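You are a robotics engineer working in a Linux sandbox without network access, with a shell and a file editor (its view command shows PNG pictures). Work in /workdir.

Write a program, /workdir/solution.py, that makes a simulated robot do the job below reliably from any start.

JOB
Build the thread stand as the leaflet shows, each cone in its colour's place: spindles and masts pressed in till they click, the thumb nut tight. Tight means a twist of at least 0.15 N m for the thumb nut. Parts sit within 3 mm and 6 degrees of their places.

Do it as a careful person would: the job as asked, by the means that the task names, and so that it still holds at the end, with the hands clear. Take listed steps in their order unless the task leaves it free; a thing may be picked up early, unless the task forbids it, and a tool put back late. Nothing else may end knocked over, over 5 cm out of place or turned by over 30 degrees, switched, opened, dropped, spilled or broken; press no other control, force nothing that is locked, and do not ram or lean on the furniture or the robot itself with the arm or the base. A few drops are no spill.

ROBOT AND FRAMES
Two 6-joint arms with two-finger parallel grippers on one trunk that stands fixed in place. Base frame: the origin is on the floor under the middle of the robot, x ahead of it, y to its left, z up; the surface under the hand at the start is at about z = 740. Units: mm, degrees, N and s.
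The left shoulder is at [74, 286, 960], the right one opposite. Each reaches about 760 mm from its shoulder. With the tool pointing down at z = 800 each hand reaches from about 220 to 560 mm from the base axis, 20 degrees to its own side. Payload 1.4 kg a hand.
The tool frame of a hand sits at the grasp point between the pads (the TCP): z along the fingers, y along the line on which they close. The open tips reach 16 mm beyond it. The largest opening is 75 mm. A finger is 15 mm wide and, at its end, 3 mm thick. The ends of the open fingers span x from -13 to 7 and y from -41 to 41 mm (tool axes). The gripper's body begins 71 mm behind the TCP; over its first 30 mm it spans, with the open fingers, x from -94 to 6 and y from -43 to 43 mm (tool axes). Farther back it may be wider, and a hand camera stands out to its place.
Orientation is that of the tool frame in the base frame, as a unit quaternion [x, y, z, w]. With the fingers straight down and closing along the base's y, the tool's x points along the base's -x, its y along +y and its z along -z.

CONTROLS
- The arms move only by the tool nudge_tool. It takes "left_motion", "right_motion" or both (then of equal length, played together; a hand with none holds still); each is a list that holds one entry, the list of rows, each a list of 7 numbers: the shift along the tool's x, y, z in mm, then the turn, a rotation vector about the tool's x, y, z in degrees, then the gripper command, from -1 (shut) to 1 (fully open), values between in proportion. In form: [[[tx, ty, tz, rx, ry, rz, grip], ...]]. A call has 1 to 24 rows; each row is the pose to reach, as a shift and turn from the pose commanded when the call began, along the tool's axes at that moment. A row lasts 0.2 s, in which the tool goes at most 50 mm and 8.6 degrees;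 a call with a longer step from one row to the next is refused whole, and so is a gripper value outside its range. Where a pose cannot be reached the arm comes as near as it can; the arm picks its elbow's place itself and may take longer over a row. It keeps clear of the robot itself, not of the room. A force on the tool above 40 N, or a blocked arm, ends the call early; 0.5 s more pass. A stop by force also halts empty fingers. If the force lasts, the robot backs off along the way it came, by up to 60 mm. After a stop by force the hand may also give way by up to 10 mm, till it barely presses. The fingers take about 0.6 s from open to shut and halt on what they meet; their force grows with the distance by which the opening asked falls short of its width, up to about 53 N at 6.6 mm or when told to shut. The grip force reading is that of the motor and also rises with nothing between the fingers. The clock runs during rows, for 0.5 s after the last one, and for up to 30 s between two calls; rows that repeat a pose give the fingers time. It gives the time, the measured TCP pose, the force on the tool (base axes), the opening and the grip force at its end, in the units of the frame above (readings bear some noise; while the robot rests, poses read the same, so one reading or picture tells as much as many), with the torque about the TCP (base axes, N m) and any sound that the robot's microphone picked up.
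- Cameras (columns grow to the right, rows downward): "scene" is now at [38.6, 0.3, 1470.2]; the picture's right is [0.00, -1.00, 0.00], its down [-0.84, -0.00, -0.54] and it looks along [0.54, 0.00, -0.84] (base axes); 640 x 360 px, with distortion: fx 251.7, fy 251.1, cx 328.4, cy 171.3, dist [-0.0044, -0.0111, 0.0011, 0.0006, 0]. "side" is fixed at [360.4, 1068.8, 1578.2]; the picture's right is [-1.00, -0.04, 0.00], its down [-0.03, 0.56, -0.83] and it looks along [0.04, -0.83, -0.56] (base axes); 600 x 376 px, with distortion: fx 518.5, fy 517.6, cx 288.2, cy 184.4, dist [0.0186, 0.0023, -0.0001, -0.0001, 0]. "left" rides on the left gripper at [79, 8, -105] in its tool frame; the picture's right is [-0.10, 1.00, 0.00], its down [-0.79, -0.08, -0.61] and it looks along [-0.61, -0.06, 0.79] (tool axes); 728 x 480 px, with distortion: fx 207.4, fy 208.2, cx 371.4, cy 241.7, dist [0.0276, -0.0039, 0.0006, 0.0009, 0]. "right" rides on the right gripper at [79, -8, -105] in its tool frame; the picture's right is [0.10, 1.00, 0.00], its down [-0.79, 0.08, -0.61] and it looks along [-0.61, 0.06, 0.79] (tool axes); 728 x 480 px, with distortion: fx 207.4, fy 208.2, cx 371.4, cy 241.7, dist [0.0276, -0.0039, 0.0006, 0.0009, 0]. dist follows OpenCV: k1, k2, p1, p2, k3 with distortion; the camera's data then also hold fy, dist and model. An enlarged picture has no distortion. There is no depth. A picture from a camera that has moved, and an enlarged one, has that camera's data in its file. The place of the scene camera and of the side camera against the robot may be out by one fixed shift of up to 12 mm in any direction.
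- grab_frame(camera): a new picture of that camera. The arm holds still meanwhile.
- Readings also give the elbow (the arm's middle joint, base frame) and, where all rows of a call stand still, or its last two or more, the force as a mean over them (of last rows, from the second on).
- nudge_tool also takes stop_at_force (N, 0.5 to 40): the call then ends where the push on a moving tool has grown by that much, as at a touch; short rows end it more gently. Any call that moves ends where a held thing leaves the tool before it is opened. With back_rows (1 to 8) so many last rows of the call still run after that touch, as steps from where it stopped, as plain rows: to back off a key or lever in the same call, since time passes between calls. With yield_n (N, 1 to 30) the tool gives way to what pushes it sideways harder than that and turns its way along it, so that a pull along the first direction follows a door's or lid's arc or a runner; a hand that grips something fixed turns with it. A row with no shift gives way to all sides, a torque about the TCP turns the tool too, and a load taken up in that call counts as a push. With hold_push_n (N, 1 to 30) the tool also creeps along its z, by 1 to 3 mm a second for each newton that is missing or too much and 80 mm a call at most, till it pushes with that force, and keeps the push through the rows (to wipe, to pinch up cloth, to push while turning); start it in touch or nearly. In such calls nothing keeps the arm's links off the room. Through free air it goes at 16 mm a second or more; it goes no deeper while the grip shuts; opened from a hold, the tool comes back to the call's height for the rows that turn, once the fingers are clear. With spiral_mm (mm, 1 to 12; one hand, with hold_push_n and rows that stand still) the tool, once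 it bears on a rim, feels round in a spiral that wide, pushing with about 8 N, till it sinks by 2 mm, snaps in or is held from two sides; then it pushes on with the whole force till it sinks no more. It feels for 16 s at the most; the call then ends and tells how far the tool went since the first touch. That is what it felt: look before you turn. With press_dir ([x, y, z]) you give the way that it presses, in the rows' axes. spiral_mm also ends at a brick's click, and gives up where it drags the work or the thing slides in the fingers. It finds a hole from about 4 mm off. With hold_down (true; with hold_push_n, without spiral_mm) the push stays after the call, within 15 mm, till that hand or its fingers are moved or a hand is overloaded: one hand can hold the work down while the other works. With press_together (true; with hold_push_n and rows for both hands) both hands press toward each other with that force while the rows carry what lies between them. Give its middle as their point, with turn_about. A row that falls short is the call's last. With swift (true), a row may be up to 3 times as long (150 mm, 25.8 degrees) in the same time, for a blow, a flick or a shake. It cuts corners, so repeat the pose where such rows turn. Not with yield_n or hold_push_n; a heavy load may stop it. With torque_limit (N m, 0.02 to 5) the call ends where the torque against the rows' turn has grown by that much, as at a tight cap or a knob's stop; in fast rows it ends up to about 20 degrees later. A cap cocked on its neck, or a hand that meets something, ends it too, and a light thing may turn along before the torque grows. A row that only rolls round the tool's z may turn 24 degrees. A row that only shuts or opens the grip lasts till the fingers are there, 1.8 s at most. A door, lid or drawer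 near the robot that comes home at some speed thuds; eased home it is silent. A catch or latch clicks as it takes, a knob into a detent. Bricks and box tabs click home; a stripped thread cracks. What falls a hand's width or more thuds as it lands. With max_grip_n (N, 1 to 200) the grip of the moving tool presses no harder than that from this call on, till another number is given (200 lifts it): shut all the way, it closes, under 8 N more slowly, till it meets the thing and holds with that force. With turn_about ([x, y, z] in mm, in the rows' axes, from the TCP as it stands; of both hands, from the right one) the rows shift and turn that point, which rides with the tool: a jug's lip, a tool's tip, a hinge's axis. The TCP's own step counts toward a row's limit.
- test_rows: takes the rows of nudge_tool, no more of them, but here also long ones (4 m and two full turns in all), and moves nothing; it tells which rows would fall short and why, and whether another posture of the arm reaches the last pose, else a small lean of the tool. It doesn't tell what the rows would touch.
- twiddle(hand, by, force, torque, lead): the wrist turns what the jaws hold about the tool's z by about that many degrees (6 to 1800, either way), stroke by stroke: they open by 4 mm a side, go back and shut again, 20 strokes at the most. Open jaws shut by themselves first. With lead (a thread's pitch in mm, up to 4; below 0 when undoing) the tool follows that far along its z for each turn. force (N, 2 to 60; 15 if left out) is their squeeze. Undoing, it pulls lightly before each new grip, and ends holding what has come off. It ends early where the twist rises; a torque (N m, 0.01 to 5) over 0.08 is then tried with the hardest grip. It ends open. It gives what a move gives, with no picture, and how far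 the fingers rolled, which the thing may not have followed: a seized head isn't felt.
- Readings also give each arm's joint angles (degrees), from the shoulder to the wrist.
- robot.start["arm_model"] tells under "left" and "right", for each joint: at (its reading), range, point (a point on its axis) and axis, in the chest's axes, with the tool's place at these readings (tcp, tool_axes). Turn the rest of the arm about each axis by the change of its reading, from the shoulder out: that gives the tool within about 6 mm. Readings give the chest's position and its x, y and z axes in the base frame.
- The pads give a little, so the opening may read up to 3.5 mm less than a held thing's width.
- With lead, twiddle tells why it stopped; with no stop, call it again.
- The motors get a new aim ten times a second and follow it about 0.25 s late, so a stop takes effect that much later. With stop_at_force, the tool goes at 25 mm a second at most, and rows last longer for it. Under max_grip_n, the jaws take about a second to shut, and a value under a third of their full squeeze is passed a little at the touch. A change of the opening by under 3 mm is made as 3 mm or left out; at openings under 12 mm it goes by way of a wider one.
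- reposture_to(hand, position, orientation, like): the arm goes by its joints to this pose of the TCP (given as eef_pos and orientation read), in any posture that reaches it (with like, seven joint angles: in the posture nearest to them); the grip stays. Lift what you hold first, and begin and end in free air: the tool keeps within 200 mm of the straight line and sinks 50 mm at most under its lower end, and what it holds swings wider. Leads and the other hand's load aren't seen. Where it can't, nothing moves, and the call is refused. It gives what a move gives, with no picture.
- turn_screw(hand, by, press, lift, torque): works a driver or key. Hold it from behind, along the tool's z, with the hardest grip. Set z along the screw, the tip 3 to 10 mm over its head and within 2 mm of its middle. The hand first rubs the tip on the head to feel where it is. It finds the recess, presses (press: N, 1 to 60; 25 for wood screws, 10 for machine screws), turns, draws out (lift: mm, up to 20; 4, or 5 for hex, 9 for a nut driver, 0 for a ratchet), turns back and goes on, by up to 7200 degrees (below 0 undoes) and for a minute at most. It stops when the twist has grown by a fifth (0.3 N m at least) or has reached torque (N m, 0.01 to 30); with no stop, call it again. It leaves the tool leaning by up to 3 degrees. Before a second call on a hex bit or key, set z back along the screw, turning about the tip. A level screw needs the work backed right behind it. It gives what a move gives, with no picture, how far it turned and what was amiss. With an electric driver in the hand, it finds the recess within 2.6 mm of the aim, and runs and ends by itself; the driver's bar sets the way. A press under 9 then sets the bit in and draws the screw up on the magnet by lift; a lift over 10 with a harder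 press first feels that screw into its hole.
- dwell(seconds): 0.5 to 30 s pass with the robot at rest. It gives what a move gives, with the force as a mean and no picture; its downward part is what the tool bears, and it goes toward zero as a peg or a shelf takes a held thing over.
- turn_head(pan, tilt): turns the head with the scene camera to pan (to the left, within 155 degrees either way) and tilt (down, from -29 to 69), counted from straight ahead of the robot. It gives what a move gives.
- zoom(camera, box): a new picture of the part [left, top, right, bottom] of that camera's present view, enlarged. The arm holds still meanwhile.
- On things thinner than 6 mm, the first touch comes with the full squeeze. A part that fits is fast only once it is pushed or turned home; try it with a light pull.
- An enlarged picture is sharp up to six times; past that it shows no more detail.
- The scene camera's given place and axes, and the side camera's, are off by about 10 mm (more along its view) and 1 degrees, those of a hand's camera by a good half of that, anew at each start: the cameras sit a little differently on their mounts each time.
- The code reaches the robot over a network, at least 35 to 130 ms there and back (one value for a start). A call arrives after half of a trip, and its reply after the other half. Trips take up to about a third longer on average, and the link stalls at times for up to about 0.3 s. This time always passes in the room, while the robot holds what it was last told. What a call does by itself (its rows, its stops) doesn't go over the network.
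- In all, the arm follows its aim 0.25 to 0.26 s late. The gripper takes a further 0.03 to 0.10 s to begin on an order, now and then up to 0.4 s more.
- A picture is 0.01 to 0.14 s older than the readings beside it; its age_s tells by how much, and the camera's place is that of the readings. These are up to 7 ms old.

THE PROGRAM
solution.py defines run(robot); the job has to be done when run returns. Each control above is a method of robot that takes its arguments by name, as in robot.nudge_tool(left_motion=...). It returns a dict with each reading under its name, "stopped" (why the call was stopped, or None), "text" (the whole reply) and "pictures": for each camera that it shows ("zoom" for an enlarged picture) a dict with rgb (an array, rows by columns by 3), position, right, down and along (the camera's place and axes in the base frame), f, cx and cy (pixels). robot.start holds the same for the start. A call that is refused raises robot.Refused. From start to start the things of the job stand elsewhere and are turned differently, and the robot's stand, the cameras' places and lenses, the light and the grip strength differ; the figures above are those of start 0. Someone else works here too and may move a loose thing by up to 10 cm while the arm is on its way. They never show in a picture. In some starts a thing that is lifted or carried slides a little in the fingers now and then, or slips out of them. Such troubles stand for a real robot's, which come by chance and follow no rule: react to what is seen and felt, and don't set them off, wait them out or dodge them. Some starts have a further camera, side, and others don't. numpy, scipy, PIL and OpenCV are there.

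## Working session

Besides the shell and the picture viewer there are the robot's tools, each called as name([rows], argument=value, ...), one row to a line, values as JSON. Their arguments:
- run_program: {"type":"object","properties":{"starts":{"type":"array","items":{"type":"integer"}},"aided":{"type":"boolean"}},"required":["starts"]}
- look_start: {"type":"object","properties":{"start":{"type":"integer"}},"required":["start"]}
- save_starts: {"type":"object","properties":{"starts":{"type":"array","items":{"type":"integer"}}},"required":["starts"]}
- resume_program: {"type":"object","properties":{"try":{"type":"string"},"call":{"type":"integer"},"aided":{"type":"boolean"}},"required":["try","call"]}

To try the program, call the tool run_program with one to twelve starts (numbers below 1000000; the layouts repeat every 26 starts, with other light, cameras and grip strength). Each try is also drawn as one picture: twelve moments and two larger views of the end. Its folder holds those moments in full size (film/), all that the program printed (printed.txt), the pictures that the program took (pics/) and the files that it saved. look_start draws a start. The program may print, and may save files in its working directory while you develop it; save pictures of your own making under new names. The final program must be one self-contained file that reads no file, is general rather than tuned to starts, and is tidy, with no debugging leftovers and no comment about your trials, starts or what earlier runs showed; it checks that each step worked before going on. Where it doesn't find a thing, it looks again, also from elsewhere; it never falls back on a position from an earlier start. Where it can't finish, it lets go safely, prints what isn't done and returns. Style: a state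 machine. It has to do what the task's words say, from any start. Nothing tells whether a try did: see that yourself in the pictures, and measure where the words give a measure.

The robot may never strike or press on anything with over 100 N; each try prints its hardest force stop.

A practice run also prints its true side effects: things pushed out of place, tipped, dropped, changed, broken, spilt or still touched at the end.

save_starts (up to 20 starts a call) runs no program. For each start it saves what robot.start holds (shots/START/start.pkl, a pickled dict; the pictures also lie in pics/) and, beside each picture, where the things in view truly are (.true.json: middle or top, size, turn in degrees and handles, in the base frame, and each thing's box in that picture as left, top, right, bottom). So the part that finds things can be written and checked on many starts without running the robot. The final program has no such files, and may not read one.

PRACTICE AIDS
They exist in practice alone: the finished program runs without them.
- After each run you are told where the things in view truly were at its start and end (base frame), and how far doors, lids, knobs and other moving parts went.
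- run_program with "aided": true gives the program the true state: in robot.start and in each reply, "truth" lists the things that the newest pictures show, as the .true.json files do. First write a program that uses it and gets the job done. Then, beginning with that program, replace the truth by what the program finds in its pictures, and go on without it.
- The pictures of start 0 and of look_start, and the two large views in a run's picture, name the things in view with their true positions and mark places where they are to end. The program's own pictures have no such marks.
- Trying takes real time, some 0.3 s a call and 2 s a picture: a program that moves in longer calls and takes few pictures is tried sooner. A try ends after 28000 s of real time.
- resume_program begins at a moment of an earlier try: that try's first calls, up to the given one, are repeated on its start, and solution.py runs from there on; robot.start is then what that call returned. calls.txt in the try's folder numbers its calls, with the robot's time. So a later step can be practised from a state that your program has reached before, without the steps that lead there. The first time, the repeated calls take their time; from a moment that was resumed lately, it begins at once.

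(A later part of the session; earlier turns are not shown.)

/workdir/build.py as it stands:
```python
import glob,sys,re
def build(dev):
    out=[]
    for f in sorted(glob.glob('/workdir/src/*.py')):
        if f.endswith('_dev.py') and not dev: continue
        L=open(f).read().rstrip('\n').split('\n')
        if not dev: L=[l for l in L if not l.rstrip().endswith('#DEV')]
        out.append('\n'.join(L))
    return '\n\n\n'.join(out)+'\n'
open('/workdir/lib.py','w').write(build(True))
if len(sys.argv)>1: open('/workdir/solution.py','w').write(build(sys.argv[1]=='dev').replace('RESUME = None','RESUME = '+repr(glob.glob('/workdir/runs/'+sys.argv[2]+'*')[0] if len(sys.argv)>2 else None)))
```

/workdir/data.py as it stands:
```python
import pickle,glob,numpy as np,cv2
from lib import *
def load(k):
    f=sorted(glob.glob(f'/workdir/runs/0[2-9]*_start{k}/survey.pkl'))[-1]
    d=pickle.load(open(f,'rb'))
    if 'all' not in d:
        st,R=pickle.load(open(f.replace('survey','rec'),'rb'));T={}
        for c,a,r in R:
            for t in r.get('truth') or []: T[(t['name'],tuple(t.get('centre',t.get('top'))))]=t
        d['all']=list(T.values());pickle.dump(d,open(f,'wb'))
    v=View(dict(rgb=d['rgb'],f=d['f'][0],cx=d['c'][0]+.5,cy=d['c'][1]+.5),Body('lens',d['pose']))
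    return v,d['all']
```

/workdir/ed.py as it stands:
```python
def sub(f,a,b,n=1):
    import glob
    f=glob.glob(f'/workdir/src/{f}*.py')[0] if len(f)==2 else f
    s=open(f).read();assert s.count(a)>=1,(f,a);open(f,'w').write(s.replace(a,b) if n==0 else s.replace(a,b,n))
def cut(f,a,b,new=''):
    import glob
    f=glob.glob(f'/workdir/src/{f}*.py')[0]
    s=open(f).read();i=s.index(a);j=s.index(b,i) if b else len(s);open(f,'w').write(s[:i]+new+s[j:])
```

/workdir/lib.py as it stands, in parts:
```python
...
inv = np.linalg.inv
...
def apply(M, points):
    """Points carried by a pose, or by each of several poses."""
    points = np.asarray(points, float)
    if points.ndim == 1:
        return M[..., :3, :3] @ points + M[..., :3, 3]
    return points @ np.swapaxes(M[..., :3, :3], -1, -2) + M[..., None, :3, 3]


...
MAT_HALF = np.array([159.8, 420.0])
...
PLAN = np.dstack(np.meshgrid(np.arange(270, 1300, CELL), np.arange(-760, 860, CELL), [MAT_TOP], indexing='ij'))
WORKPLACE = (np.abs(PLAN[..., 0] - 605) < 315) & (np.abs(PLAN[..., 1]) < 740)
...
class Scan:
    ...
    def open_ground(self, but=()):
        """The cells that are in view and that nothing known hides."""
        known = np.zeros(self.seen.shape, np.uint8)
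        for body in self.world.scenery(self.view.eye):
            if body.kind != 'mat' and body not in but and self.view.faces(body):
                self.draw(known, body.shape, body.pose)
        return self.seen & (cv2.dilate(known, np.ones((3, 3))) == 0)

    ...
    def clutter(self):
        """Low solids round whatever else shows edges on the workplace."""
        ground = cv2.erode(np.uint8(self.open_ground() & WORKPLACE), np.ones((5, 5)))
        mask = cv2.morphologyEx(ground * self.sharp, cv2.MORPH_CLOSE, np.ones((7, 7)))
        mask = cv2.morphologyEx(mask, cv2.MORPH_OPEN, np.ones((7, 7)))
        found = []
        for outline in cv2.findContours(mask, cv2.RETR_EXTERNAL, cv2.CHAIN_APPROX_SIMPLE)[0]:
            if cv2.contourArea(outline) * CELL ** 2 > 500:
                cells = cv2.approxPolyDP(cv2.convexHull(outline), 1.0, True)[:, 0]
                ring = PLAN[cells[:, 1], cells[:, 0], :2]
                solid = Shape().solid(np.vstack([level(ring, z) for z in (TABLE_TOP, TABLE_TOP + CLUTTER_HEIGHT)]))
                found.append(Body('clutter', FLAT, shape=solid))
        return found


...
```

```bash
cd /workdir; cat src/60_steps.py src/65_nut.py
```

```text
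# ---------------------------------------------------------------- handling

class Lost(Setback):
    """A part is not where it was thought to be."""

    def __init__(self, part):
        super().__init__(f'the {part.name} is not where it was last seen')
        self.part = part


EASY_REACH = 597.0
FLEX = 0.4
RESTING = (spread((4, 4, 2.5), (3, 3, 4)), spread((9, 9, 4), (7, 7, 10)))
IN_HAND = (spread(2.5, 4), spread(6, 10))
SEATED = (spread((1.2, 1.2, 3), (2, 2, 1.5)), spread((2, 2, 12), (4, 4, 5)))


def nearest_tool(part, pose, grip, like):
    """The tool's pose with this grip on the part at this pose, spun as its symmetry allows to be most like another."""
    kind = KINDS[part.kind]
    tools = pose @ (spin(np.arange(360.0)) if kind.round else kind.spins) @ grip
    return tools[np.argmax((tools[:, :3, :3] * like[:3, :3]).sum((1, 2)))]


def measure(world, views, part, doubts):
    """Corrects a part's pose by the views, searching wider where they do not show it clearly; tells whether they do."""
    before, found = part.local, []
    for doubt in doubts:
        part.local = before
        found.append((world.gauge(views, part, doubt) - 0.08 * len(found), part.local))
        if found[-1][0] > 0.68:
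            break
    support, part.local = max(found, key=lambda entry: entry[0])
    return support > 0


def sight(world, part, arms, points, doubts):
    """Pictures of the points by these arms correct the cameras' poses and the part's."""
    views = [arm.camera.closeup(points, 25) for arm in arms]
    if not world.locate(views):
        world.locate([arm.camera.whole() for arm in arms])
    return measure(world, views, part, doubts)


def come_near(world, reach):
    """Takes the open hand to where its approach begins."""
    arm, start = reach.arm, moved(reach.tool, reach.standoff)
    world.make_way(arm, [start, reach.tool])
    arm.set_gap(opening(reach.width))
    world.travel(arm, arm.model.solve(start))


def close_on(body, reach):
    """Brings the open hand round a body that has just been sighted, and grips it."""
    arm = reach.arm
    tool = nearest_tool(body, body.pose, reach.grip, reach.tool)
    off = change(reach.tool, tool)
    say('grip', body.kind, desc(reach), 'shift', off)  #DEV
    if norm(off[:3]) > 10 or norm(off[3:]) > 10:
        raise Setback(f'the {body.kind} lies otherwise than planned for')
    arm.way_out = moved(tool, reach.standoff)
    near = moved(tool, reach.standoff * 0.6)
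    arm.follow(np.vstack([arm.line(near), arm.line(tool, near)]), 14.0)
    arm.settle(tool, within=1.3, tries=3)
    arm.shut(KINDS[body.kind].force)
    say('gap', arm.gap, 'miss', change(tool, arm.tool.pose))  #DEV
    if not -5 < arm.gap - reach.width < 4.5:
        arm.open(opening(reach.width))
        raise Setback(f'the grip on the {body.kind} missed')
    return tool


def take(world, move):
    """Looks at the part from close by, grips it and lifts it."""
    part, arm = move.part, move.taking.arm
    come_near(world, move.taking)
    if not sight(world, part, [arm], part.corners, RESTING):
        raise Lost(part)
    tool = close_on(part, move.taking)
    part.pose = moved(part.pose, -arm.tool.pose[:3, 1] * apply(inv(arm.tool.pose), tool[:3, 3])[1])
    part.attach(arm.eye)
    part.sunk, arm.load, arm.way_out = 0.0, part, moved(arm.tool.pose, move.source.rise)
    arm.withdraw()


class Descent:
    """The way of a held part straight down to its place (a Body)."""

    def __init__(self, world, place, reach):
        self.world, self.place, self.reach = world, place, reach
        self.arm, self.part = reach.arm, reach.arm.load
        self.kind = KINDS[self.part.kind]

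    @property
    def height(self):
        return self.part.at[2] - self.place.at[2]

    def tool_at(self, height):
        grip = inv(self.part.pose) @ self.arm.tool.pose
        return nearest_tool(self.part, moved(self.place.pose, EZ * height), grip, self.reach.tool)

    def hover(self, height):
        """Carries the part to this height over its place."""
        self.world.make_way(self.arm, [self.tool_at(height), self.tool_at(self.reach.drop)])
        self.world.travel(self.arm, self.arm.model.solve(self.tool_at(height)))

    def line_up(self):
        """Lines the part up by sight, just over the hole or the pin that it goes on."""
        world, arm, kind, part = self.world, self.arm, self.kind, self.part
        self.hover(kind.lead + 10)
        entry = apply(self.place.pose, [(0, 0, kind.lead + z) for z in (1, 3, 5)])
        eyes = [arm]
        if kind.within < 1.8 and world.watch(world.other(arm), entry, across=(entry[0] - arm.eye.at) * (1, 1, 0)):
            eyes.append(world.other(arm))
        for _ in range(3):
            if not sight(world, part, eyes, np.vstack([entry, part.corners]), IN_HAND):
                raise Setback(f'the {part.name} cannot be made out in the hand')
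            off = change(arm.tool.pose, self.tool_at(kind.lead + 2.5))
            arm.way_out = self.tool_at(kind.lead + 10)
            arm.settle(self.tool_at(kind.lead + 2.5), part.at, kind.within * 0.7, 5)
            say('aligned', off, change(self.place.pose, part.pose))  #DEV
            if norm(off[:2]) < 6 and norm(off[3:]) < 4:
                break

    def push(self, heights, force, offsets=None, twists=None):
        """A row for each height, with a straight downward force and, if given, sideways offsets and twists."""
        arm, count = self.arm, len(heights)
        offsets = np.zeros((count, 3)) if offsets is None else offsets
        twists = np.zeros(count) if twists is None else twists
        tool, pivot = self.tool_at(0), self.place.at
        poses = [moved(turned(tool, EZ * t, pivot), EZ * h + d) for h, d, t in zip(heights, offsets, twists)]
        arm.drive(arm.model.solve(np.array(poses)), arm.strain(arm.q, offsets * 0.08 - EZ * force, self.part.at))
        say('push', force, round(heights[-1], 1), norm(offsets, axis=1).max().round(1), change(self.place.pose, self.part.pose), arm.read('ft_force'))  #DEV

    def circle(self, inner, outer):
        t = np.linspace(0, 1, 23)
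        radius = inner + (outer - inner) * t
        twists = 0 * t if self.kind.round else radius * np.sin(t * 2 * np.pi)
        self.push(np.full(len(t), self.height), 1.5, heading(t * 1080) * radius[:, None], twists)

    def feel(self, level, near):
        """Works the part down to this height with a light push, circling ever wider where it sticks too high."""
        radii, start = [0, 2, 3.5, 5], self.height
        stuck = 0
        while self.height > level + 0.4 and stuck < len(radii):
            before = self.height
            if stuck:
                self.circle(*radii[stuck - 1:stuck + 1])
            else:
                step = min(np.clip(start - before, 3, 22), max(before - level - 3, 0.5))
                self.push(np.linspace(before, before - step, int(step / 5) + 3), 0.9)
            stuck = 0 if before - self.height > 2 else stuck + 1
            if stuck and self.height < level + near:
                break
        return self.height < level + near

    def press(self, snapped):
        """Pushes harder and harder till the part snaps in."""
        arm, posture, point = self.arm, self.arm.q, self.part.at
        self.world.base_play = BASE_PUSHED
        with contextlib.suppress(Setback):
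            for force in (8, 13, 18, 23, 28, 33):
                if not snapped():
                    arm.lean(posture, -EZ * force, point)
                    say('press', force, arm.read('ft_force'), change(self.place.pose, self.part.pose))  #DEV
        arm.lean(posture, -EZ * 0.5, point)
        return snapped()

    def insert(self):
        """Lines the part up and lowers it home; the hand still holds it afterwards."""
        arm, kind, heard = self.arm, self.kind, len(self.arm.link.heard)

        def snapped():
            return any('snap' in sound or 'click' in sound for sound in arm.link.heard[heard:])

        self.line_up()
        arm.glide(self.tool_at(kind.lead - 2.5), 3.0, free=False)
        if kind.free < kind.lead - 5:
            arm.glide(self.tool_at(max(kind.free, self.reach.drop)), 10.0, free=False)
        say('glided', change(self.place.pose, self.part.pose))  #DEV
        home = self.feel(max(self.reach.drop, kind.level), kind.near) and (not kind.snaps or self.press(snapped))
        arm.relax()
        if not home:
            self.world.base_play = BASE_PUSHED
            raise Setback(f'the {self.part.name} does not go into its place')

    def put_down(self):
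        """Sets the part down gently."""
        self.hover(20)
        seen = sight(self.world, self.part, [self.arm], self.part.corners, IN_HAND)
        self.arm.way_out = self.tool_at(20)
        self.arm.settle(self.tool_at(4 if seen else 10), self.part.at, 2.0, 2)
        self.push(np.linspace(self.height, -1.5 if seen else 4, 5), 0.8)
        self.arm.relax()

    def release(self, height=0.0):
        """Lets the part go; it is taken to rest this high over its place, spun as it was held."""
        arm, part = self.arm, self.part
        spun = bearing((inv(self.place.pose) @ part.pose)[:3, 0])
        spun -= 0 if self.kind.round else wrap(spun, 360 / len(self.kind.spins))
        part.attach(None)
        part.pose = moved(self.place.pose @ spin(spun), EZ * height)
        arm.load, arm.way_out = None, moved(arm.tool.pose, self.reach.standoff)
        arm.open(opening(self.reach.width))
        arm.withdraw()


def new_target(world, move):
    """Finds a way to put down the held part as it now sits in the fingers: in its seat, or else in a spare place."""
    reach = move.seat and seat_site(world, move.part, move.seat).best()
    if reach:
        move.putting = reach
        return
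    sites = sorted(spare_sites(world, move.part), key=lambda site: site.price.min())
    site = next((site for site in sites if site.best()), None)
    if not site:
        raise Setback(f'there is no place to put the {move.part.name} down')
    move.target, move.putting, move.seat = site, site.best(), None


def rake(world, dish):
    """Draws a dish nearer that lies too far off for a grip, with the shut fingers in it."""
    arm = min(world.arms, key=lambda arm: norm(arm.root - dish.at))
    way = unit((arm.root - dish.at) * (1, 1, 0))
    azimuth, pitch, roll, inset = grid(bearing(-way) + np.array([-8, 0, 8]), range(25, 46, 5), range(-90, 91, 15), (12, 17, 22))
    R = aimed(azimuth, pitch, roll)
    tips = np.array([(x, y, 15.6) for x in (-5, 6.3) for y in (-2.2, 2.2)]) @ R.transpose(0, 2, 1)
    lowest = tips[np.arange(len(R)), tips[..., 2].argmin(1)]
    tools = frame(R, dish.at + np.outer(inset, way) + EZ * 5 - lowest)
    q = arm.model.solve(np.stack([tools, moved(tools, EZ * 30), moved(tools, way * 50)]))
    room = slack(q).min(0)
    price = 20 / (np.maximum(room, 0) + 3) + (roll / 90) ** 2 + ((inset - 14) / 6) ** 2 + (45 - pitch) / 15
    free = (k for k in np.argsort(price) if room[k] > 0 and world.room_at(arm, q[:, k], 0, but=[dish]).min() > 2)
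    best = next(free, None)
    if best is None:
        raise Setback('a dish is out of reach')
    arm.set_gap(OPEN)
    world.travel(arm, q[1, best])
    planned = dish.at
    if not sight(world, dish, [arm], dish.corners, RESTING):
        raise Lost(dish)
    tool = moved(tools[best], dish.at - planned)
    say('rake', azimuth[best], pitch[best], roll[best], inset[best], room[best], dish.at - planned)  #DEV
    arm.open(0.0)
    arm.settle(moved(tool, EZ * 12), within=2.0, tries=3)
    arm.way_out = moved(tool, way * 25 + EZ * 30)
    for goal in (tool, moved(tool, way * 50)):
        path = arm.paced(np.vstack([arm.q, arm.line(goal)]), 4.0)
        arm.drive(path, arm.strain(path[-1], -EZ * 2.0, dish.at))
        say('raked', change(goal, arm.tool.pose), arm.read('ft_force'))  #DEV
    dish.pose = moved(dish.pose, way * 45)
    arm.way_out = moved(arm.tool.pose, EZ * 35)
    arm.withdraw()


def base_shift(world):
    """The shift that brings the top of the mast within easy reach of an arm; None if it is so already."""
    base = world.base
    ways = np.transpose(grid(range(0, -41, -5), range(-30, 31, 10), 0))
    ways = ways[norm(ways, axis=1) <= 41]
    masts = apply(base.pose, (SOCKET_X, 0, 0)) + np.vstack([np.zeros(3), ways])
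    distances = np.array([norm((masts - arm.root)[:, :2], axis=1) for arm in world.arms])
    say('mast distance', distances[:, 0])  #DEV
    if distances[:, 0].min() < EASY_REACH + 16:
        return None
    stock = np.mean([body.at for body in world.fixtures] or [base.at], axis=0)
    distance = distances[np.argmin(distances[:, 0] + [norm(arm.root - stock) / 10 for arm in world.arms])]
    rim = apply(base.pose, base.shape.edges[::8, :3] * (1, 1, 0) + (0, 0, 5))
    others = [b for b in world.things() if b not in (base, world.mat)]
    room = np.min([clearance(rim + ways[:, None] * share, 0.0, others) for share in (0.5, 1)], axis=0)
    price = np.maximum(distance[1:] - EASY_REACH, 0) + np.maximum(22 - room, 0) * 0.6 + np.abs(ways) @ (0.05, 0.15, 0)
    way = ways[np.argmin(np.where(room > 4, price, np.inf))]
    return way if way.any() else None


def draw_base(world, way):
    """Slides the empty base along the mat by its socket."""
    base = world.base
    reach = Site(world, base, base.pose).best()
    if not reach:
        raise Setback('the base cannot be gripped')
    arm, corners = reach.arm, apply(base.pose, base.shape.tips)
    come_near(world, reach)
    world.locate([arm.camera.closeup(corners, 20)])
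    close_on(base, reach)
    start, pose, force, gone = arm.tool.pose, base.pose, 5.0, 0.0
    world.base_play = spread((6, 6, 0.01), (0.01, 0.01, 4))
    while gone < norm(way) - 3 and force < 25:
        goal = arm.model.solve(moved(start, unit(way) * min(gone + 5, norm(way))))
        arm.lean(goal, unit(way) * force, arm.tool.at)
        before, gone = gone, (arm.tool.at - start[:3, 3]) @ unit(way) - FLEX * force
        force += 2.0 * (gone - before < 3)
        say('draw', force, gone, change(start, arm.tool.pose), arm.read('ft_force'))  #DEV
    arm.relax()
    arm.relax()
    base.pose = moved(pose, (arm.tool.at - start[:3, 3]) * (1, 1, 0))
    arm.way_out = moved(arm.tool.pose, reach.standoff)
    arm.open(opening(reach.width))
    arm.withdraw()
    if not world.locate([arm.camera.whole()]):
        raise Setback('the base is not where it was drawn to')
# ---------------------------------------------------------------- the thumb nut

THREAD_LEAD = 1.0
STROKE, STROKE_GAP = 96.0, 33.0
TIGHT = 0.26


class Screwing:
    """No hand reaches the nut from above, so an arm swings round it in strokes, with the fingers aslant."""

    def __init__(self, world, nut):
        self.world, self.nut = world, nut
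        self.drag = []
        world.park(max(world.arms, key=lambda arm: norm(arm.tool.at - nut.at)))
        _, self.arm, self.pitch, self.first, self.last = max(self.sweeps(), key=lambda sweep: sweep[0], default=[None] * 5)
        if not self.arm:
            raise Setback('no arm can turn the nut')
        self.azimuth = self.first
        say('screwing', self.arm.name, self.pitch, self.first, self.last)  #DEV

    @property
    def height(self):
        return self.nut.at[2] - self.nut.seat.at[2]

    def tools(self, azimuths, pitch, height):
        R = aimed(azimuths, pitch)
        return frame(R, self.nut.seat.at + EZ * (10.5 + height) - R @ np.array([1.0, 0, 6]))

    def sweeps(self):
        """The free arcs of each arm round the nut, with their worth."""
        azimuths = np.arange(-100, 100, 2.5)
        stud = [p for p in self.world.fitted() if p.kind in ('silver mast', 'collar', 'nut')]
        for arm, pitch in itertools.product(self.world.arms, (35, 30, 25, 20, 15)):
            free = np.ones(len(azimuths), bool)
            for height in (-1, 6):
                q = arm.model.solve(self.tools(azimuths, pitch, height))
                free &= (slack(q) > 3) & (np.nan_to_num(q[:, 2]) > 31)
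                if free.any():
                    free[free] = self.world.room_at(arm, q[free], STROKE_GAP, but=stud) > 5
            for run in np.split(np.flatnonzero(free), np.flatnonzero(np.diff(np.flatnonzero(free)) > 1) + 1):
                if len(run) > 20:
                    span, middle = min(np.ptp(azimuths[run]), STROKE), azimuths[run].mean()
                    worth = span + 0.5 * pitch - norm(arm.tool.at - self.nut.at) / 40
                    yield worth, arm, pitch, middle + span / 2, middle - span / 2

    def look(self):
        if not sight(self.world, self.nut, [self.arm], apply(self.nut.seat.pose, [(0, 0, -18), (0, 0, 30)]),
                     [spread((0.4, 0.4, 1.5), 0.4), spread((1, 1, 4), 2)]):
            raise Setback('the nut cannot be made out on its stud')
        say('nut height', round(self.height, 2), change(self.nut.seat.pose, self.nut.pose)[:2], self.arm.link.reading['time'])  #DEV

    def begin(self):
        """Brings the open fingers round the nut."""
        arm, middle = self.arm, (self.first + self.last) / 2
        tool = self.tools(middle, self.pitch, self.height)
        come_near(self.world, Reach(arm, None, 25.0, tool, -40 * tool[:3, 2]))
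        self.look()
        tool = self.tools(middle, self.pitch, self.height)
        arm.way_out = moved(tool, -40 * tool[:3, 2])
        arm.settle(tool, within=1.2, tries=3)
        self.azimuth = middle

    def swing(self, azimuth, pace, push=0.0):
        arm = self.arm
        azimuths = np.linspace(self.azimuth, azimuth, int(abs(azimuth - self.azimuth) / pace) + 2)[1:]
        tools = self.tools(azimuths, self.pitch, max(self.height, 0))
        path = arm.model.solve(tools)
        arm.way_out = moved(tools[len(tools) // 2], 30 * EZ)
        self.azimuth = azimuth
        arm.drive(path, np.array([arm.strain(q, -EZ * push, self.nut.at) for q in path]))
        return float(arm.read('torque')[2])

    def grip(self, force):
        """Swings back with open fingers and grips anew."""
        arm = self.arm
        arm.open(STROKE_GAP)
        self.swing(self.first, 7.5)
        arm.settle(self.tools(self.first, self.pitch, max(self.height, 0)), within=2.0, tries=2)
        arm.shut(force)
        if not 19 < arm.gap < 28:
            raise Setback('the grip on the nut missed')

    def run_down(self):
        """Turns the nut with a light grip till it is down on the collar."""
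        advance = THREAD_LEAD * (self.first - self.last) / 360
        stalls = 0
        while self.height > 0.7 and stalls < (1 if self.height < 2.5 else 4):
            before, count = self.height, int(np.clip(self.height / advance - 1, 2, 5))
            for _ in range(count):
                self.grip(12 + 3 * stalls)
                self.drag.append(self.swing(self.last, 7.5, push=0.5 + stalls))
                self.nut.pose = moved(self.nut.pose, -EZ * advance * 0.8)
            self.arm.open(STROKE_GAP)
            self.look()
            stalls += before - self.height < 0.25 * advance * count
        say('drag', np.array(self.drag))  #DEV
        if self.height > 2.5:
            raise Setback('the nut does not go down its thread')

    def tighten(self):
        """Turns on in small steps till the twist is enough; the grip slips before the thread can suffer."""
        drag, force = (np.median(self.drag) if self.drag else 0.06), 32.0
        for _ in range(14):
            self.grip(force)
            twists = []
            for azimuth in np.arange(self.first - 10, self.last, -10):
                twists.append(self.swing(azimuth, 3.0) - drag)
                if sum(twist > TIGHT for twist in twists) > 1 or twists[-1] > TIGHT + 0.1:
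                    say('twists', force, np.array(twists), 'drag', drag)  #DEV
                    return
            say('twists', force, np.array(twists))  #DEV
            force = min(force + 5 * (max(twists) > TIGHT / 2), 50)
        raise Setback('the nut does not get tight')

    def end(self):
        arm = self.arm
        arm.relax()
        arm.open(opening(25.0))
        arm.way_out = moved(arm.tool.pose, -45 * arm.tool.axis)
        arm.withdraw()
```

```bash
cd /workdir; cat src/70_machine.py; ls runs
```

```text
# ---------------------------------------------------------------- the state machine

PATIENCE = 16


class Job:
    """Each state is a method that does its work, checks it and returns the next state; a setback leads to `recover`."""

    def __init__(self, robot):
        self.world = World(Link(robot))
        self.seats = []
        self.uncalibrated = list(self.world.arms)
        self.move = None
        self.fallback = self.orient
        self.surveyed = self.base_drawn = self.tight = False
        self.progress = self.tries = 0
        self.trouble = None

    def run(self, state):
        while state:
            dev_state(self, state)  #DEV
            try:
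                state = state()
            except Exception as trouble:
                dev_trouble(trouble)  #DEV
                self.trouble = trouble
                self.tries += 1
                state = self.recover if self.tries < PATIENCE else self.give_up

    def open_seats(self):
        """The empty places of the first step that is not complete."""
        filled = [part.seat for part in self.world.fitted()]
        empty = [seat for seat in self.seats if seat not in filled]
        return [seat for seat in empty if seat.step == empty[0].step]

    def wanted(self):
        return [part for name in dict.fromkeys(s.name for s in self.open_seats()) for part in self.world.loose(name)]

    def park(self):
        for arm in self.world.arms:
            self.world.park(arm)

    def orient(self):
        world = self.world
        self.park()
        survey(world, aim_head(world, (0, 8, -8)[self.tries % 3]))
        self.seats = [Seat(k, name, place, world.base) for k, step in enumerate(LEAFLET) for name, place in step]
        self.surveyed = True
        return self.calibrate

    def calibrate(self):
        self.fallback = self.calibrate
        while self.uncalibrated:
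            calibrate(self.world, self.uncalibrated[0])
            self.uncalibrated.pop(0)
        return self.choose

    def survey(self):
        self.fallback = self.survey
        self.park()
        survey(self.world, self.world.head.mosaic(OVERVIEW))
        self.surveyed = True
        return self.choose

    def search(self):
        self.fallback = self.survey
        name = self.open_seats()[0].name
        if not search(self.world, name):
            self.tries += 4
            raise Setback(f'no {name} was found')
        return self.choose

    def choose(self):
        world, seats = self.world, self.open_seats()
        self.fallback = self.choose
        if not seats:
            return self.finish if self.tight else self.screw
        if not self.surveyed and not (self.wanted() and undisturbed(world)):
            return self.survey
        if not self.wanted():
            return self.search
        if not self.base_drawn and not world.fitted():
            return self.draw_base
        self.tries += 1
        if self.tries > PATIENCE:
            return self.give_up
        self.move = next(filter(None, (plan(world, self.wanted(), seat) for seat in seats)), None)
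        return self.take if self.move else self.make_room

    def draw_base(self):
        way = base_shift(self.world) if self.tries < 3 else None
        if way is not None:
            self.fallback, self.surveyed = self.survey, False
            draw_base(self.world, way)
        self.base_drawn = True
        return self.choose

    def make_room(self):
        """No wanted part can be gripped: a neighbour has to go first, or the part must come nearer."""
        self.fallback, self.surveyed = self.survey, False
        parts = self.wanted()
        self.move = plan_clearing(self.world, parts)
        if self.move:
            return self.take
        if parts[0].kind != 'dish':
            raise Setback(f'no way to bring the {parts[0].name} to its place')
        rake(self.world, parts[0])
        return self.survey

    def take(self):
        self.fallback, self.surveyed = self.choose, False
        say('MOVE', self.move.part.name, self.move.part.at, round(angle(self.move.part.axis, EZ)), desc(self.move.taking), '->', 'seat' if self.move.seat else self.move.target.pose[:3, 3], desc(self.move.putting))  #DEV
        take(self.world, self.move)
        return self.carry

    def carry(self):
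        """Sees how the part sits in the fingers, and plans anew if that is not as meant."""
        move = self.move
        arm, part = move.taking.arm, move.part
        seen = measure(self.world, [arm.camera.closeup(part.corners, 25)], part, IN_HAND)
        slid = change(nearest_tool(part, part.pose, move.putting.grip, arm.tool.pose), arm.tool.pose)
        say('in hand', seen, slid, arm.gap)  #DEV
        move.attempts += 1
        if move.attempts > 3 or (not seen and move.attempts > 1):
            move.seat = None
        if move.attempts > 2 or norm(slid[:3]) > 5 or norm(slid[3:]) > 6 or not seen:
            new_target(self.world, move)
        return self.insert if move.seat else self.stage

    def stage(self):
        part = self.move.part
        descent = Descent(self.world, Body(part.kind, self.move.target.pose), self.move.putting)
        descent.put_down()
        descent.release()
        part.onward = self.move.onward
        if not sight(self.world, part, [descent.arm], part.corners, RESTING):
            raise Lost(part)
        return self.choose

    def insert(self):
        descent = Descent(self.world, self.move.seat, self.move.putting)
        descent.insert()
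        self.fallback = self.check
        descent.release(descent.kind.proud)
        return self.check

    def check(self):
        """Looks whether the part sits in its place; if it does not, it is taken again."""
        world, part, seat = self.world, self.move.part, self.move.seat
        kind, nominal = KINDS[part.kind], part.pose
        self.fallback = self.choose
        seen = sight(world, part, [self.move.taking.arm], part.corners, SEATED)
        off = part.at - seat.at
        say('SEATED', part.name, seen, off, round(angle(part.axis, EZ), 1), world.link.reading['time'])  #DEV
        if kind.snaps:
            part.pose = nominal
        elif norm(off[:2]) > 4 or off[2] > kind.proud + 2 or angle(part.axis, EZ) > (8 if kind.proud else 3.5):
            part.sunk = max(kind.lead - off[2], 0)
            raise Setback(f'the {part.name} does not sit in its place')
        part.attach(world.base)
        part.seat = seat
        if len(world.fitted()) > self.progress:
            self.progress, self.tries = len(world.fitted()), 0
        return self.choose if seen else self.survey

    def screw(self):
        self.fallback = self.survey
        screwing = Screwing(self.world, next(part for part in self.world.fitted() if part.kind == 'nut'))
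        screwing.begin()
        screwing.run_down()
        screwing.tighten()
        self.tight = True
        screwing.end()
        return self.survey

    def recover(self):
        """Frees the hands, sees what they still hold, and picks the work up again."""
        world, trouble = self.world, self.trouble
        world.link.call('dwell', seconds=1.0)
        if isinstance(trouble, Lost) and trouble.part in world.parts:
            world.parts.remove(trouble.part)
            world.phantoms.append(trouble.part)
            self.fallback = self.survey
        for arm in world.arms:
            if arm.load and arm.gap < max(0.4 * self.move.taking.width, self.move.taking.width - 14):
                world.parts.remove(arm.load)
                arm.load, self.fallback = None, self.survey
            if not arm.load and arm.grip == -1:
                arm.open(opening(arm.gap))
            arm.withdraw()
        return self.carry if any(arm.load for arm in world.arms) else self.fallback

    def finish(self):
        self.park()
        print('The thread stand is built and its nut is tight.')

    def give_up(self):
        """Puts down what is held, clears the hands away and tells what is left to do."""
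        for arm in self.world.arms:
                if arm.load:
                    self.move.seat = None
                    arm.withdraw()
                    new_target(self.world, self.move)
                    self.stage()
                arm.load = None
                arm.open(opening(arm.gap))
                arm.withdraw()
                self.world.park(arm)
        undone = [name for step in LEAFLET for name, _ in step]
        for part in self.world.fitted():
            undone.remove(part.name)
        print(f'Stopped because {self.trouble or "the work made no headway"}.')
        print(f'Not fitted: {", ".join(undone) or "nothing"}. The nut is {"tight" if self.tight else "not tight"}.')


def run(robot):
    if dev_run(robot): return  #DEV
    job = Job(robot)
    job.run(job.orient)
003_start1
004_start1
005_start1
006_start1
007_start1
008_start1
008_start14
008_start5
009_start1
010_start1
011_start1
012_start1
013_start0
014_start0
015_start0
016_start0
017_start0
018_start0
019_start0
020_start0
021_start0
022_start0
023_start26
023_start27
024_start26
024_start27
025_start26
025_start27
025_start28
025_start29
025_start30
025_start31
025_start32
025_start33
025_start34
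025_start35
025_start36
025_start37
```

```bash
cd /workdir
python3 - <<'E'
from ed import *
sub('57',"""        ground = cv2.erode(np.uint8(self.open_ground() & WORKPLACE), np.ones((5, 5)))
""","""        on_table = apply(inv(self.world.mat.pose), PLAN)[..., 0] > -MAT_HALF[0]
        ground = cv2.erode(np.uint8(self.open_ground() & WORKPLACE & on_table), np.ones((5, 5)))
""")
E
python3 build.py dev; cat tsurvey.py | head -50; cat ov.py
```

```text
from data import *
import lib,time,sys,os
DEV['draw']=False
class Fake:
    class Refused(Exception): pass
    def __init__(s,start): s.start=pickle.load(open(f'shots/{start}/start.pkl','rb'))
def make(k):
    v,T=load(k);w=World(Link(Fake(k)))
    for a in w.arms:
        a.q=inverse(a.side, frame(aimed(40 * a.side, 65), (270, 500 * a.side, 1030)));a.eye.pose=a.model.camera(a.q)
    w.head=type('H',(),dict(eye=v.eye));w.mat=find_mat(v);DEV['calls']=k;survey(w,v);os.rename(f'survey{k:04d}.jpg',f'tmp/s{k}.jpg')
    b=next(t['centre'] for t in T if t['name']=='black mast');G=w.base.pose@inv(shift(b[0]+45.4,b[1]+200,749))
    for a in w.arms:
        root=frame(p=ROOT*(1,a.side,1));a.model.values[:6]=change(root,G@root);a.eye.pose=a.model.camera(a.q)
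    return w
def dry(w):
    seats=[Seat(k,n,p,w.base) for k,st in enumerate(LEAFLET) for n,p in st]
    way=base_shift(w)
    if way is not None:
        r=Site(w,w.base,w.base.pose).best();print('  draw',way,r and desc(r));w.base.pose=moved(w.base.pose,way)
    for seat in seats:
      for it in range(4):
        t=time.process_time();m=plan(w,w.loose(seat.name),seat)
        if not m: m=plan_clearing(w,w.loose(seat.name));print('  NOPLAN',seat.name,[p.at for p in w.loose(seat.name)],m and m.part.name)
        if not m: break
        t=time.process_time()-t
        if t>4 or m.price>16 or not m.seat: print(f'  {m.part.name} {m.part.at.round()} {t:.1f}s ${m.price:.1f}',desc(m.taking),'|',desc(m.putting),'' if m.seat else m.target.pose[:3,3].round())
        m.part.pose=m.target.pose;m.part.sunk=0;m.part.onward=m.onward
        if m.seat: m.part.attach(w.base);m.part.seat=seat;break
if __name__=='__main__':
    if os.path.exists('say.txt'): os.remove('say.txt')
    for k in sys.argv[1:]:
        t=time.time();w=make(int(k));print('==',k,w.base.at,[n for n in SEARCH_ORDER if w.missing(n)],len(w.clutter),round(time.time()-t,1));dry(w)
import sys,glob,cv2
from mont import mont
# ov.py RUN COLS SCALE n n n | pN for raw picture N | pl for last raw
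run=glob.glob(f'/workdir/runs/{sys.argv[1]}*')[0];fs=[]
for a in sys.argv[4:]:
    if a[0]=='p':
        P=sorted(glob.glob(f'{run}/pics/*.png'),key=lambda f:int(f.split('/')[-1].split('_')[0]))
        sel=[P[int(a[1:])]] if a[1]=='-' else glob.glob(f'{run}/pics/{int(a[1:]):03d}_*.png')
        for f in sel:
            im=cv2.imread(f);im=im[::-1,::-1].copy() if im.shape[1]==728 else im
            cv2.putText(im,f.split('/')[-1],(3,14),0,0.5,(0,255,255),1);fs.append(im)
    elif a[0]=='f': fs+=sorted(glob.glob(f'{run}/film/*'))[int(a[1:]):][:1]
    else: fs+=sorted(glob.glob(f'{run}/ov/{int(a):03d}_*'))
mont(fs,int(sys.argv[2]),scale=float(sys.argv[3]))
```

run_program(starts=[0,28])

```text
start 0: the program ran to its end; ended at 2003 s after 1173 calls; force stops 0; side effects: none; picture: runs/026_start0/film.png
truly, at the start (base frame, mm): cone dish middle [357.0, 343.0, 750.0], turned -169.0 degrees; cone holder middle [326.0, 29.0, 771.0], turned 15.0 degrees; navy thread cone middle [702.0, 185.0, 792.0], turned 54.0 degrees; cone dish middle [568.0, 101.0, 754.0], turned -35.0 degrees; cone holder middle [720.0, 309.0, 762.0], turned 75.0 degrees; pink thread cone middle [473.0, 371.0, 792.0], turned 176.0 degrees; cone dish middle [356.0, 257.0, 754.0], turned 5.0 degrees; cone holder middle [523.0, 180.0, 771.0], turned 39.0 degrees; yellow thread cone middle [518.0, 258.0, 801.0], turned -105.0 degrees; thread guide middle [538.0, -512.0, 757.0], turned -72.0 degrees; spacer collar middle [380.0, -465.0, 761.0], turned -90.0 degrees; spindle middle [380.0, -290.0, 802.0], turned -90.0 degrees; spindle middle [380.0, -345.0, 802.0], turned -90.0 degrees; spindle middle [380.0, -400.0, 802.0], turned -90.0 degrees; black mast middle [455.0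, -300.0, 818.0], turned -90.0 degrees; silver mast middle [455.0, -375.0, 826.0], turned -90.0 degrees
truly, at the end (base frame, mm): cone dish middle [499.0, -184.0, 774.0], turned 115.0 degrees; cone holder middle [498.0, -14.0, 795.0], turned 1.0 degrees; navy thread cone middle [498.0, -16.0, 825.0], turned 36.0 degrees; cone dish middle [498.0, -99.0, 774.0], turned -63.0 degrees; cone holder middle [499.0, -184.0, 795.0], turned 26.0 degrees; pink thread cone middle [498.0, -101.0, 825.0], turned 119.0 degrees; cone dish middle [497.0, -14.0, 774.0], turned -23.0 degrees; cone holder middle [498.0, -99.0, 795.0], turned -16.0 degrees; yellow thread cone middle [500.0, -183.0, 825.0], turned -144.0 degrees; thread guide middle [533.0, -97.0, 1002.0], turned -94.0 degrees; spindle middle [498.0, -14.0, 805.0], turned -60.0 degrees; spindle middle [498.0, -184.0, 805.0], turned -69.0 degrees; spindle middle [498.0, -99.0, 805.0], turned -49.0 degrees; black mast middle [565.0, -99.0, 838.0], turned -89.0 degrees; silver mast middle [565.0, -99.0, 956.0], turned -92.0 degrees; thumb nut middle [565.0, -99.0, 1025.0], turned -131.0 degrees
The thread stand is built and its nut is tight.

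start 28: the program ran to its end; ended at 1010 s after 583 calls; force stops 0; side effects: none; picture: runs/026_start28/film.png
truly, at the start (base frame, mm): cone dish middle [445.0, 172.0, 754.0], turned 157.0 degrees; cone holder middle [602.0, 256.0, 771.0], turned -58.0 degrees; navy thread cone middle [678.0, 447.0, 801.0], turned -165.0 degrees; cone dish middle [688.0, 282.0, 754.0], turned 2.0 degrees; cone holder middle [484.0, 398.0, 771.0], turned -4.0 degrees; pink thread cone middle [425.0, 547.0, 792.0], turned -156.0 degrees; cone dish middle [390.0, 288.0, 754.0], turned -86.0 degrees; cone holder middle [430.0, -8.0, 771.0], turned 71.0 degrees; yellow thread cone middle [549.0, 513.0, 792.0], turned 150.0 degrees; thread guide middle [646.0, -294.0, 757.0], turned 123.0 degrees; spacer collar middle [430.0, -315.0, 761.0], turned -90.0 degrees; spindle middle [430.0, -140.0, 802.0], turned -90.0 degrees; spindle middle [430.0, -195.0, 802.0], turned -90.0 degrees; spindle middle [430.0, -250.0, 802.0], turned -90.0 degrees; black mast middle [505.0, -150.0, 818.0], turned -90.0 degrees; silver mast middle [505.0, -225.0, 826.0], turned -90.0 degrees
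truly, at the end (base frame, mm): cone dish middle [549.0, 136.0, 774.0], turned 159.0 degrees; cone holder middle [550.0, 50.0, 795.0], turned -67.0 degrees; navy thread cone middle [549.0, 135.0, 825.0], turned 166.0 degrees; cone dish middle [550.0, 51.0, 774.0], turned -4.0 degrees; cone holder middle [549.0, -35.0, 795.0], turned -59.0 degrees; pink thread cone middle [551.0, 50.0, 825.0], turned 143.0 degrees; cone dish middle [551.0, -35.0, 774.0], turned -125.0 degrees; cone holder middle [550.0, 135.0, 795.0], turned 113.0 degrees; yellow thread cone middle [550.0, -35.0, 825.0], turned 121.0 degrees; thread guide middle [585.0, 49.0, 1001.0], turned -88.0 degrees; spacer collar middle [420.0, 116.0, 753.0], turned -39.0 degrees; spindle middle [550.0, 51.0, 805.0], turned -71.0 degrees; spindle middle [549.0, 136.0, 805.0], turned -50.0 degrees; spindle middle [550.0, -34.0, 805.0], turned -71.0 degrees; black mast middle [617.0, 51.0, 838.0], turned -86.0 degrees; silver mast middle [617.0, 51.0, 956.0], turned -88.0 degrees
Stopped because the right arm was stopped: out of reach.
Not fitted: collar, nut. The nut is not tight.
```

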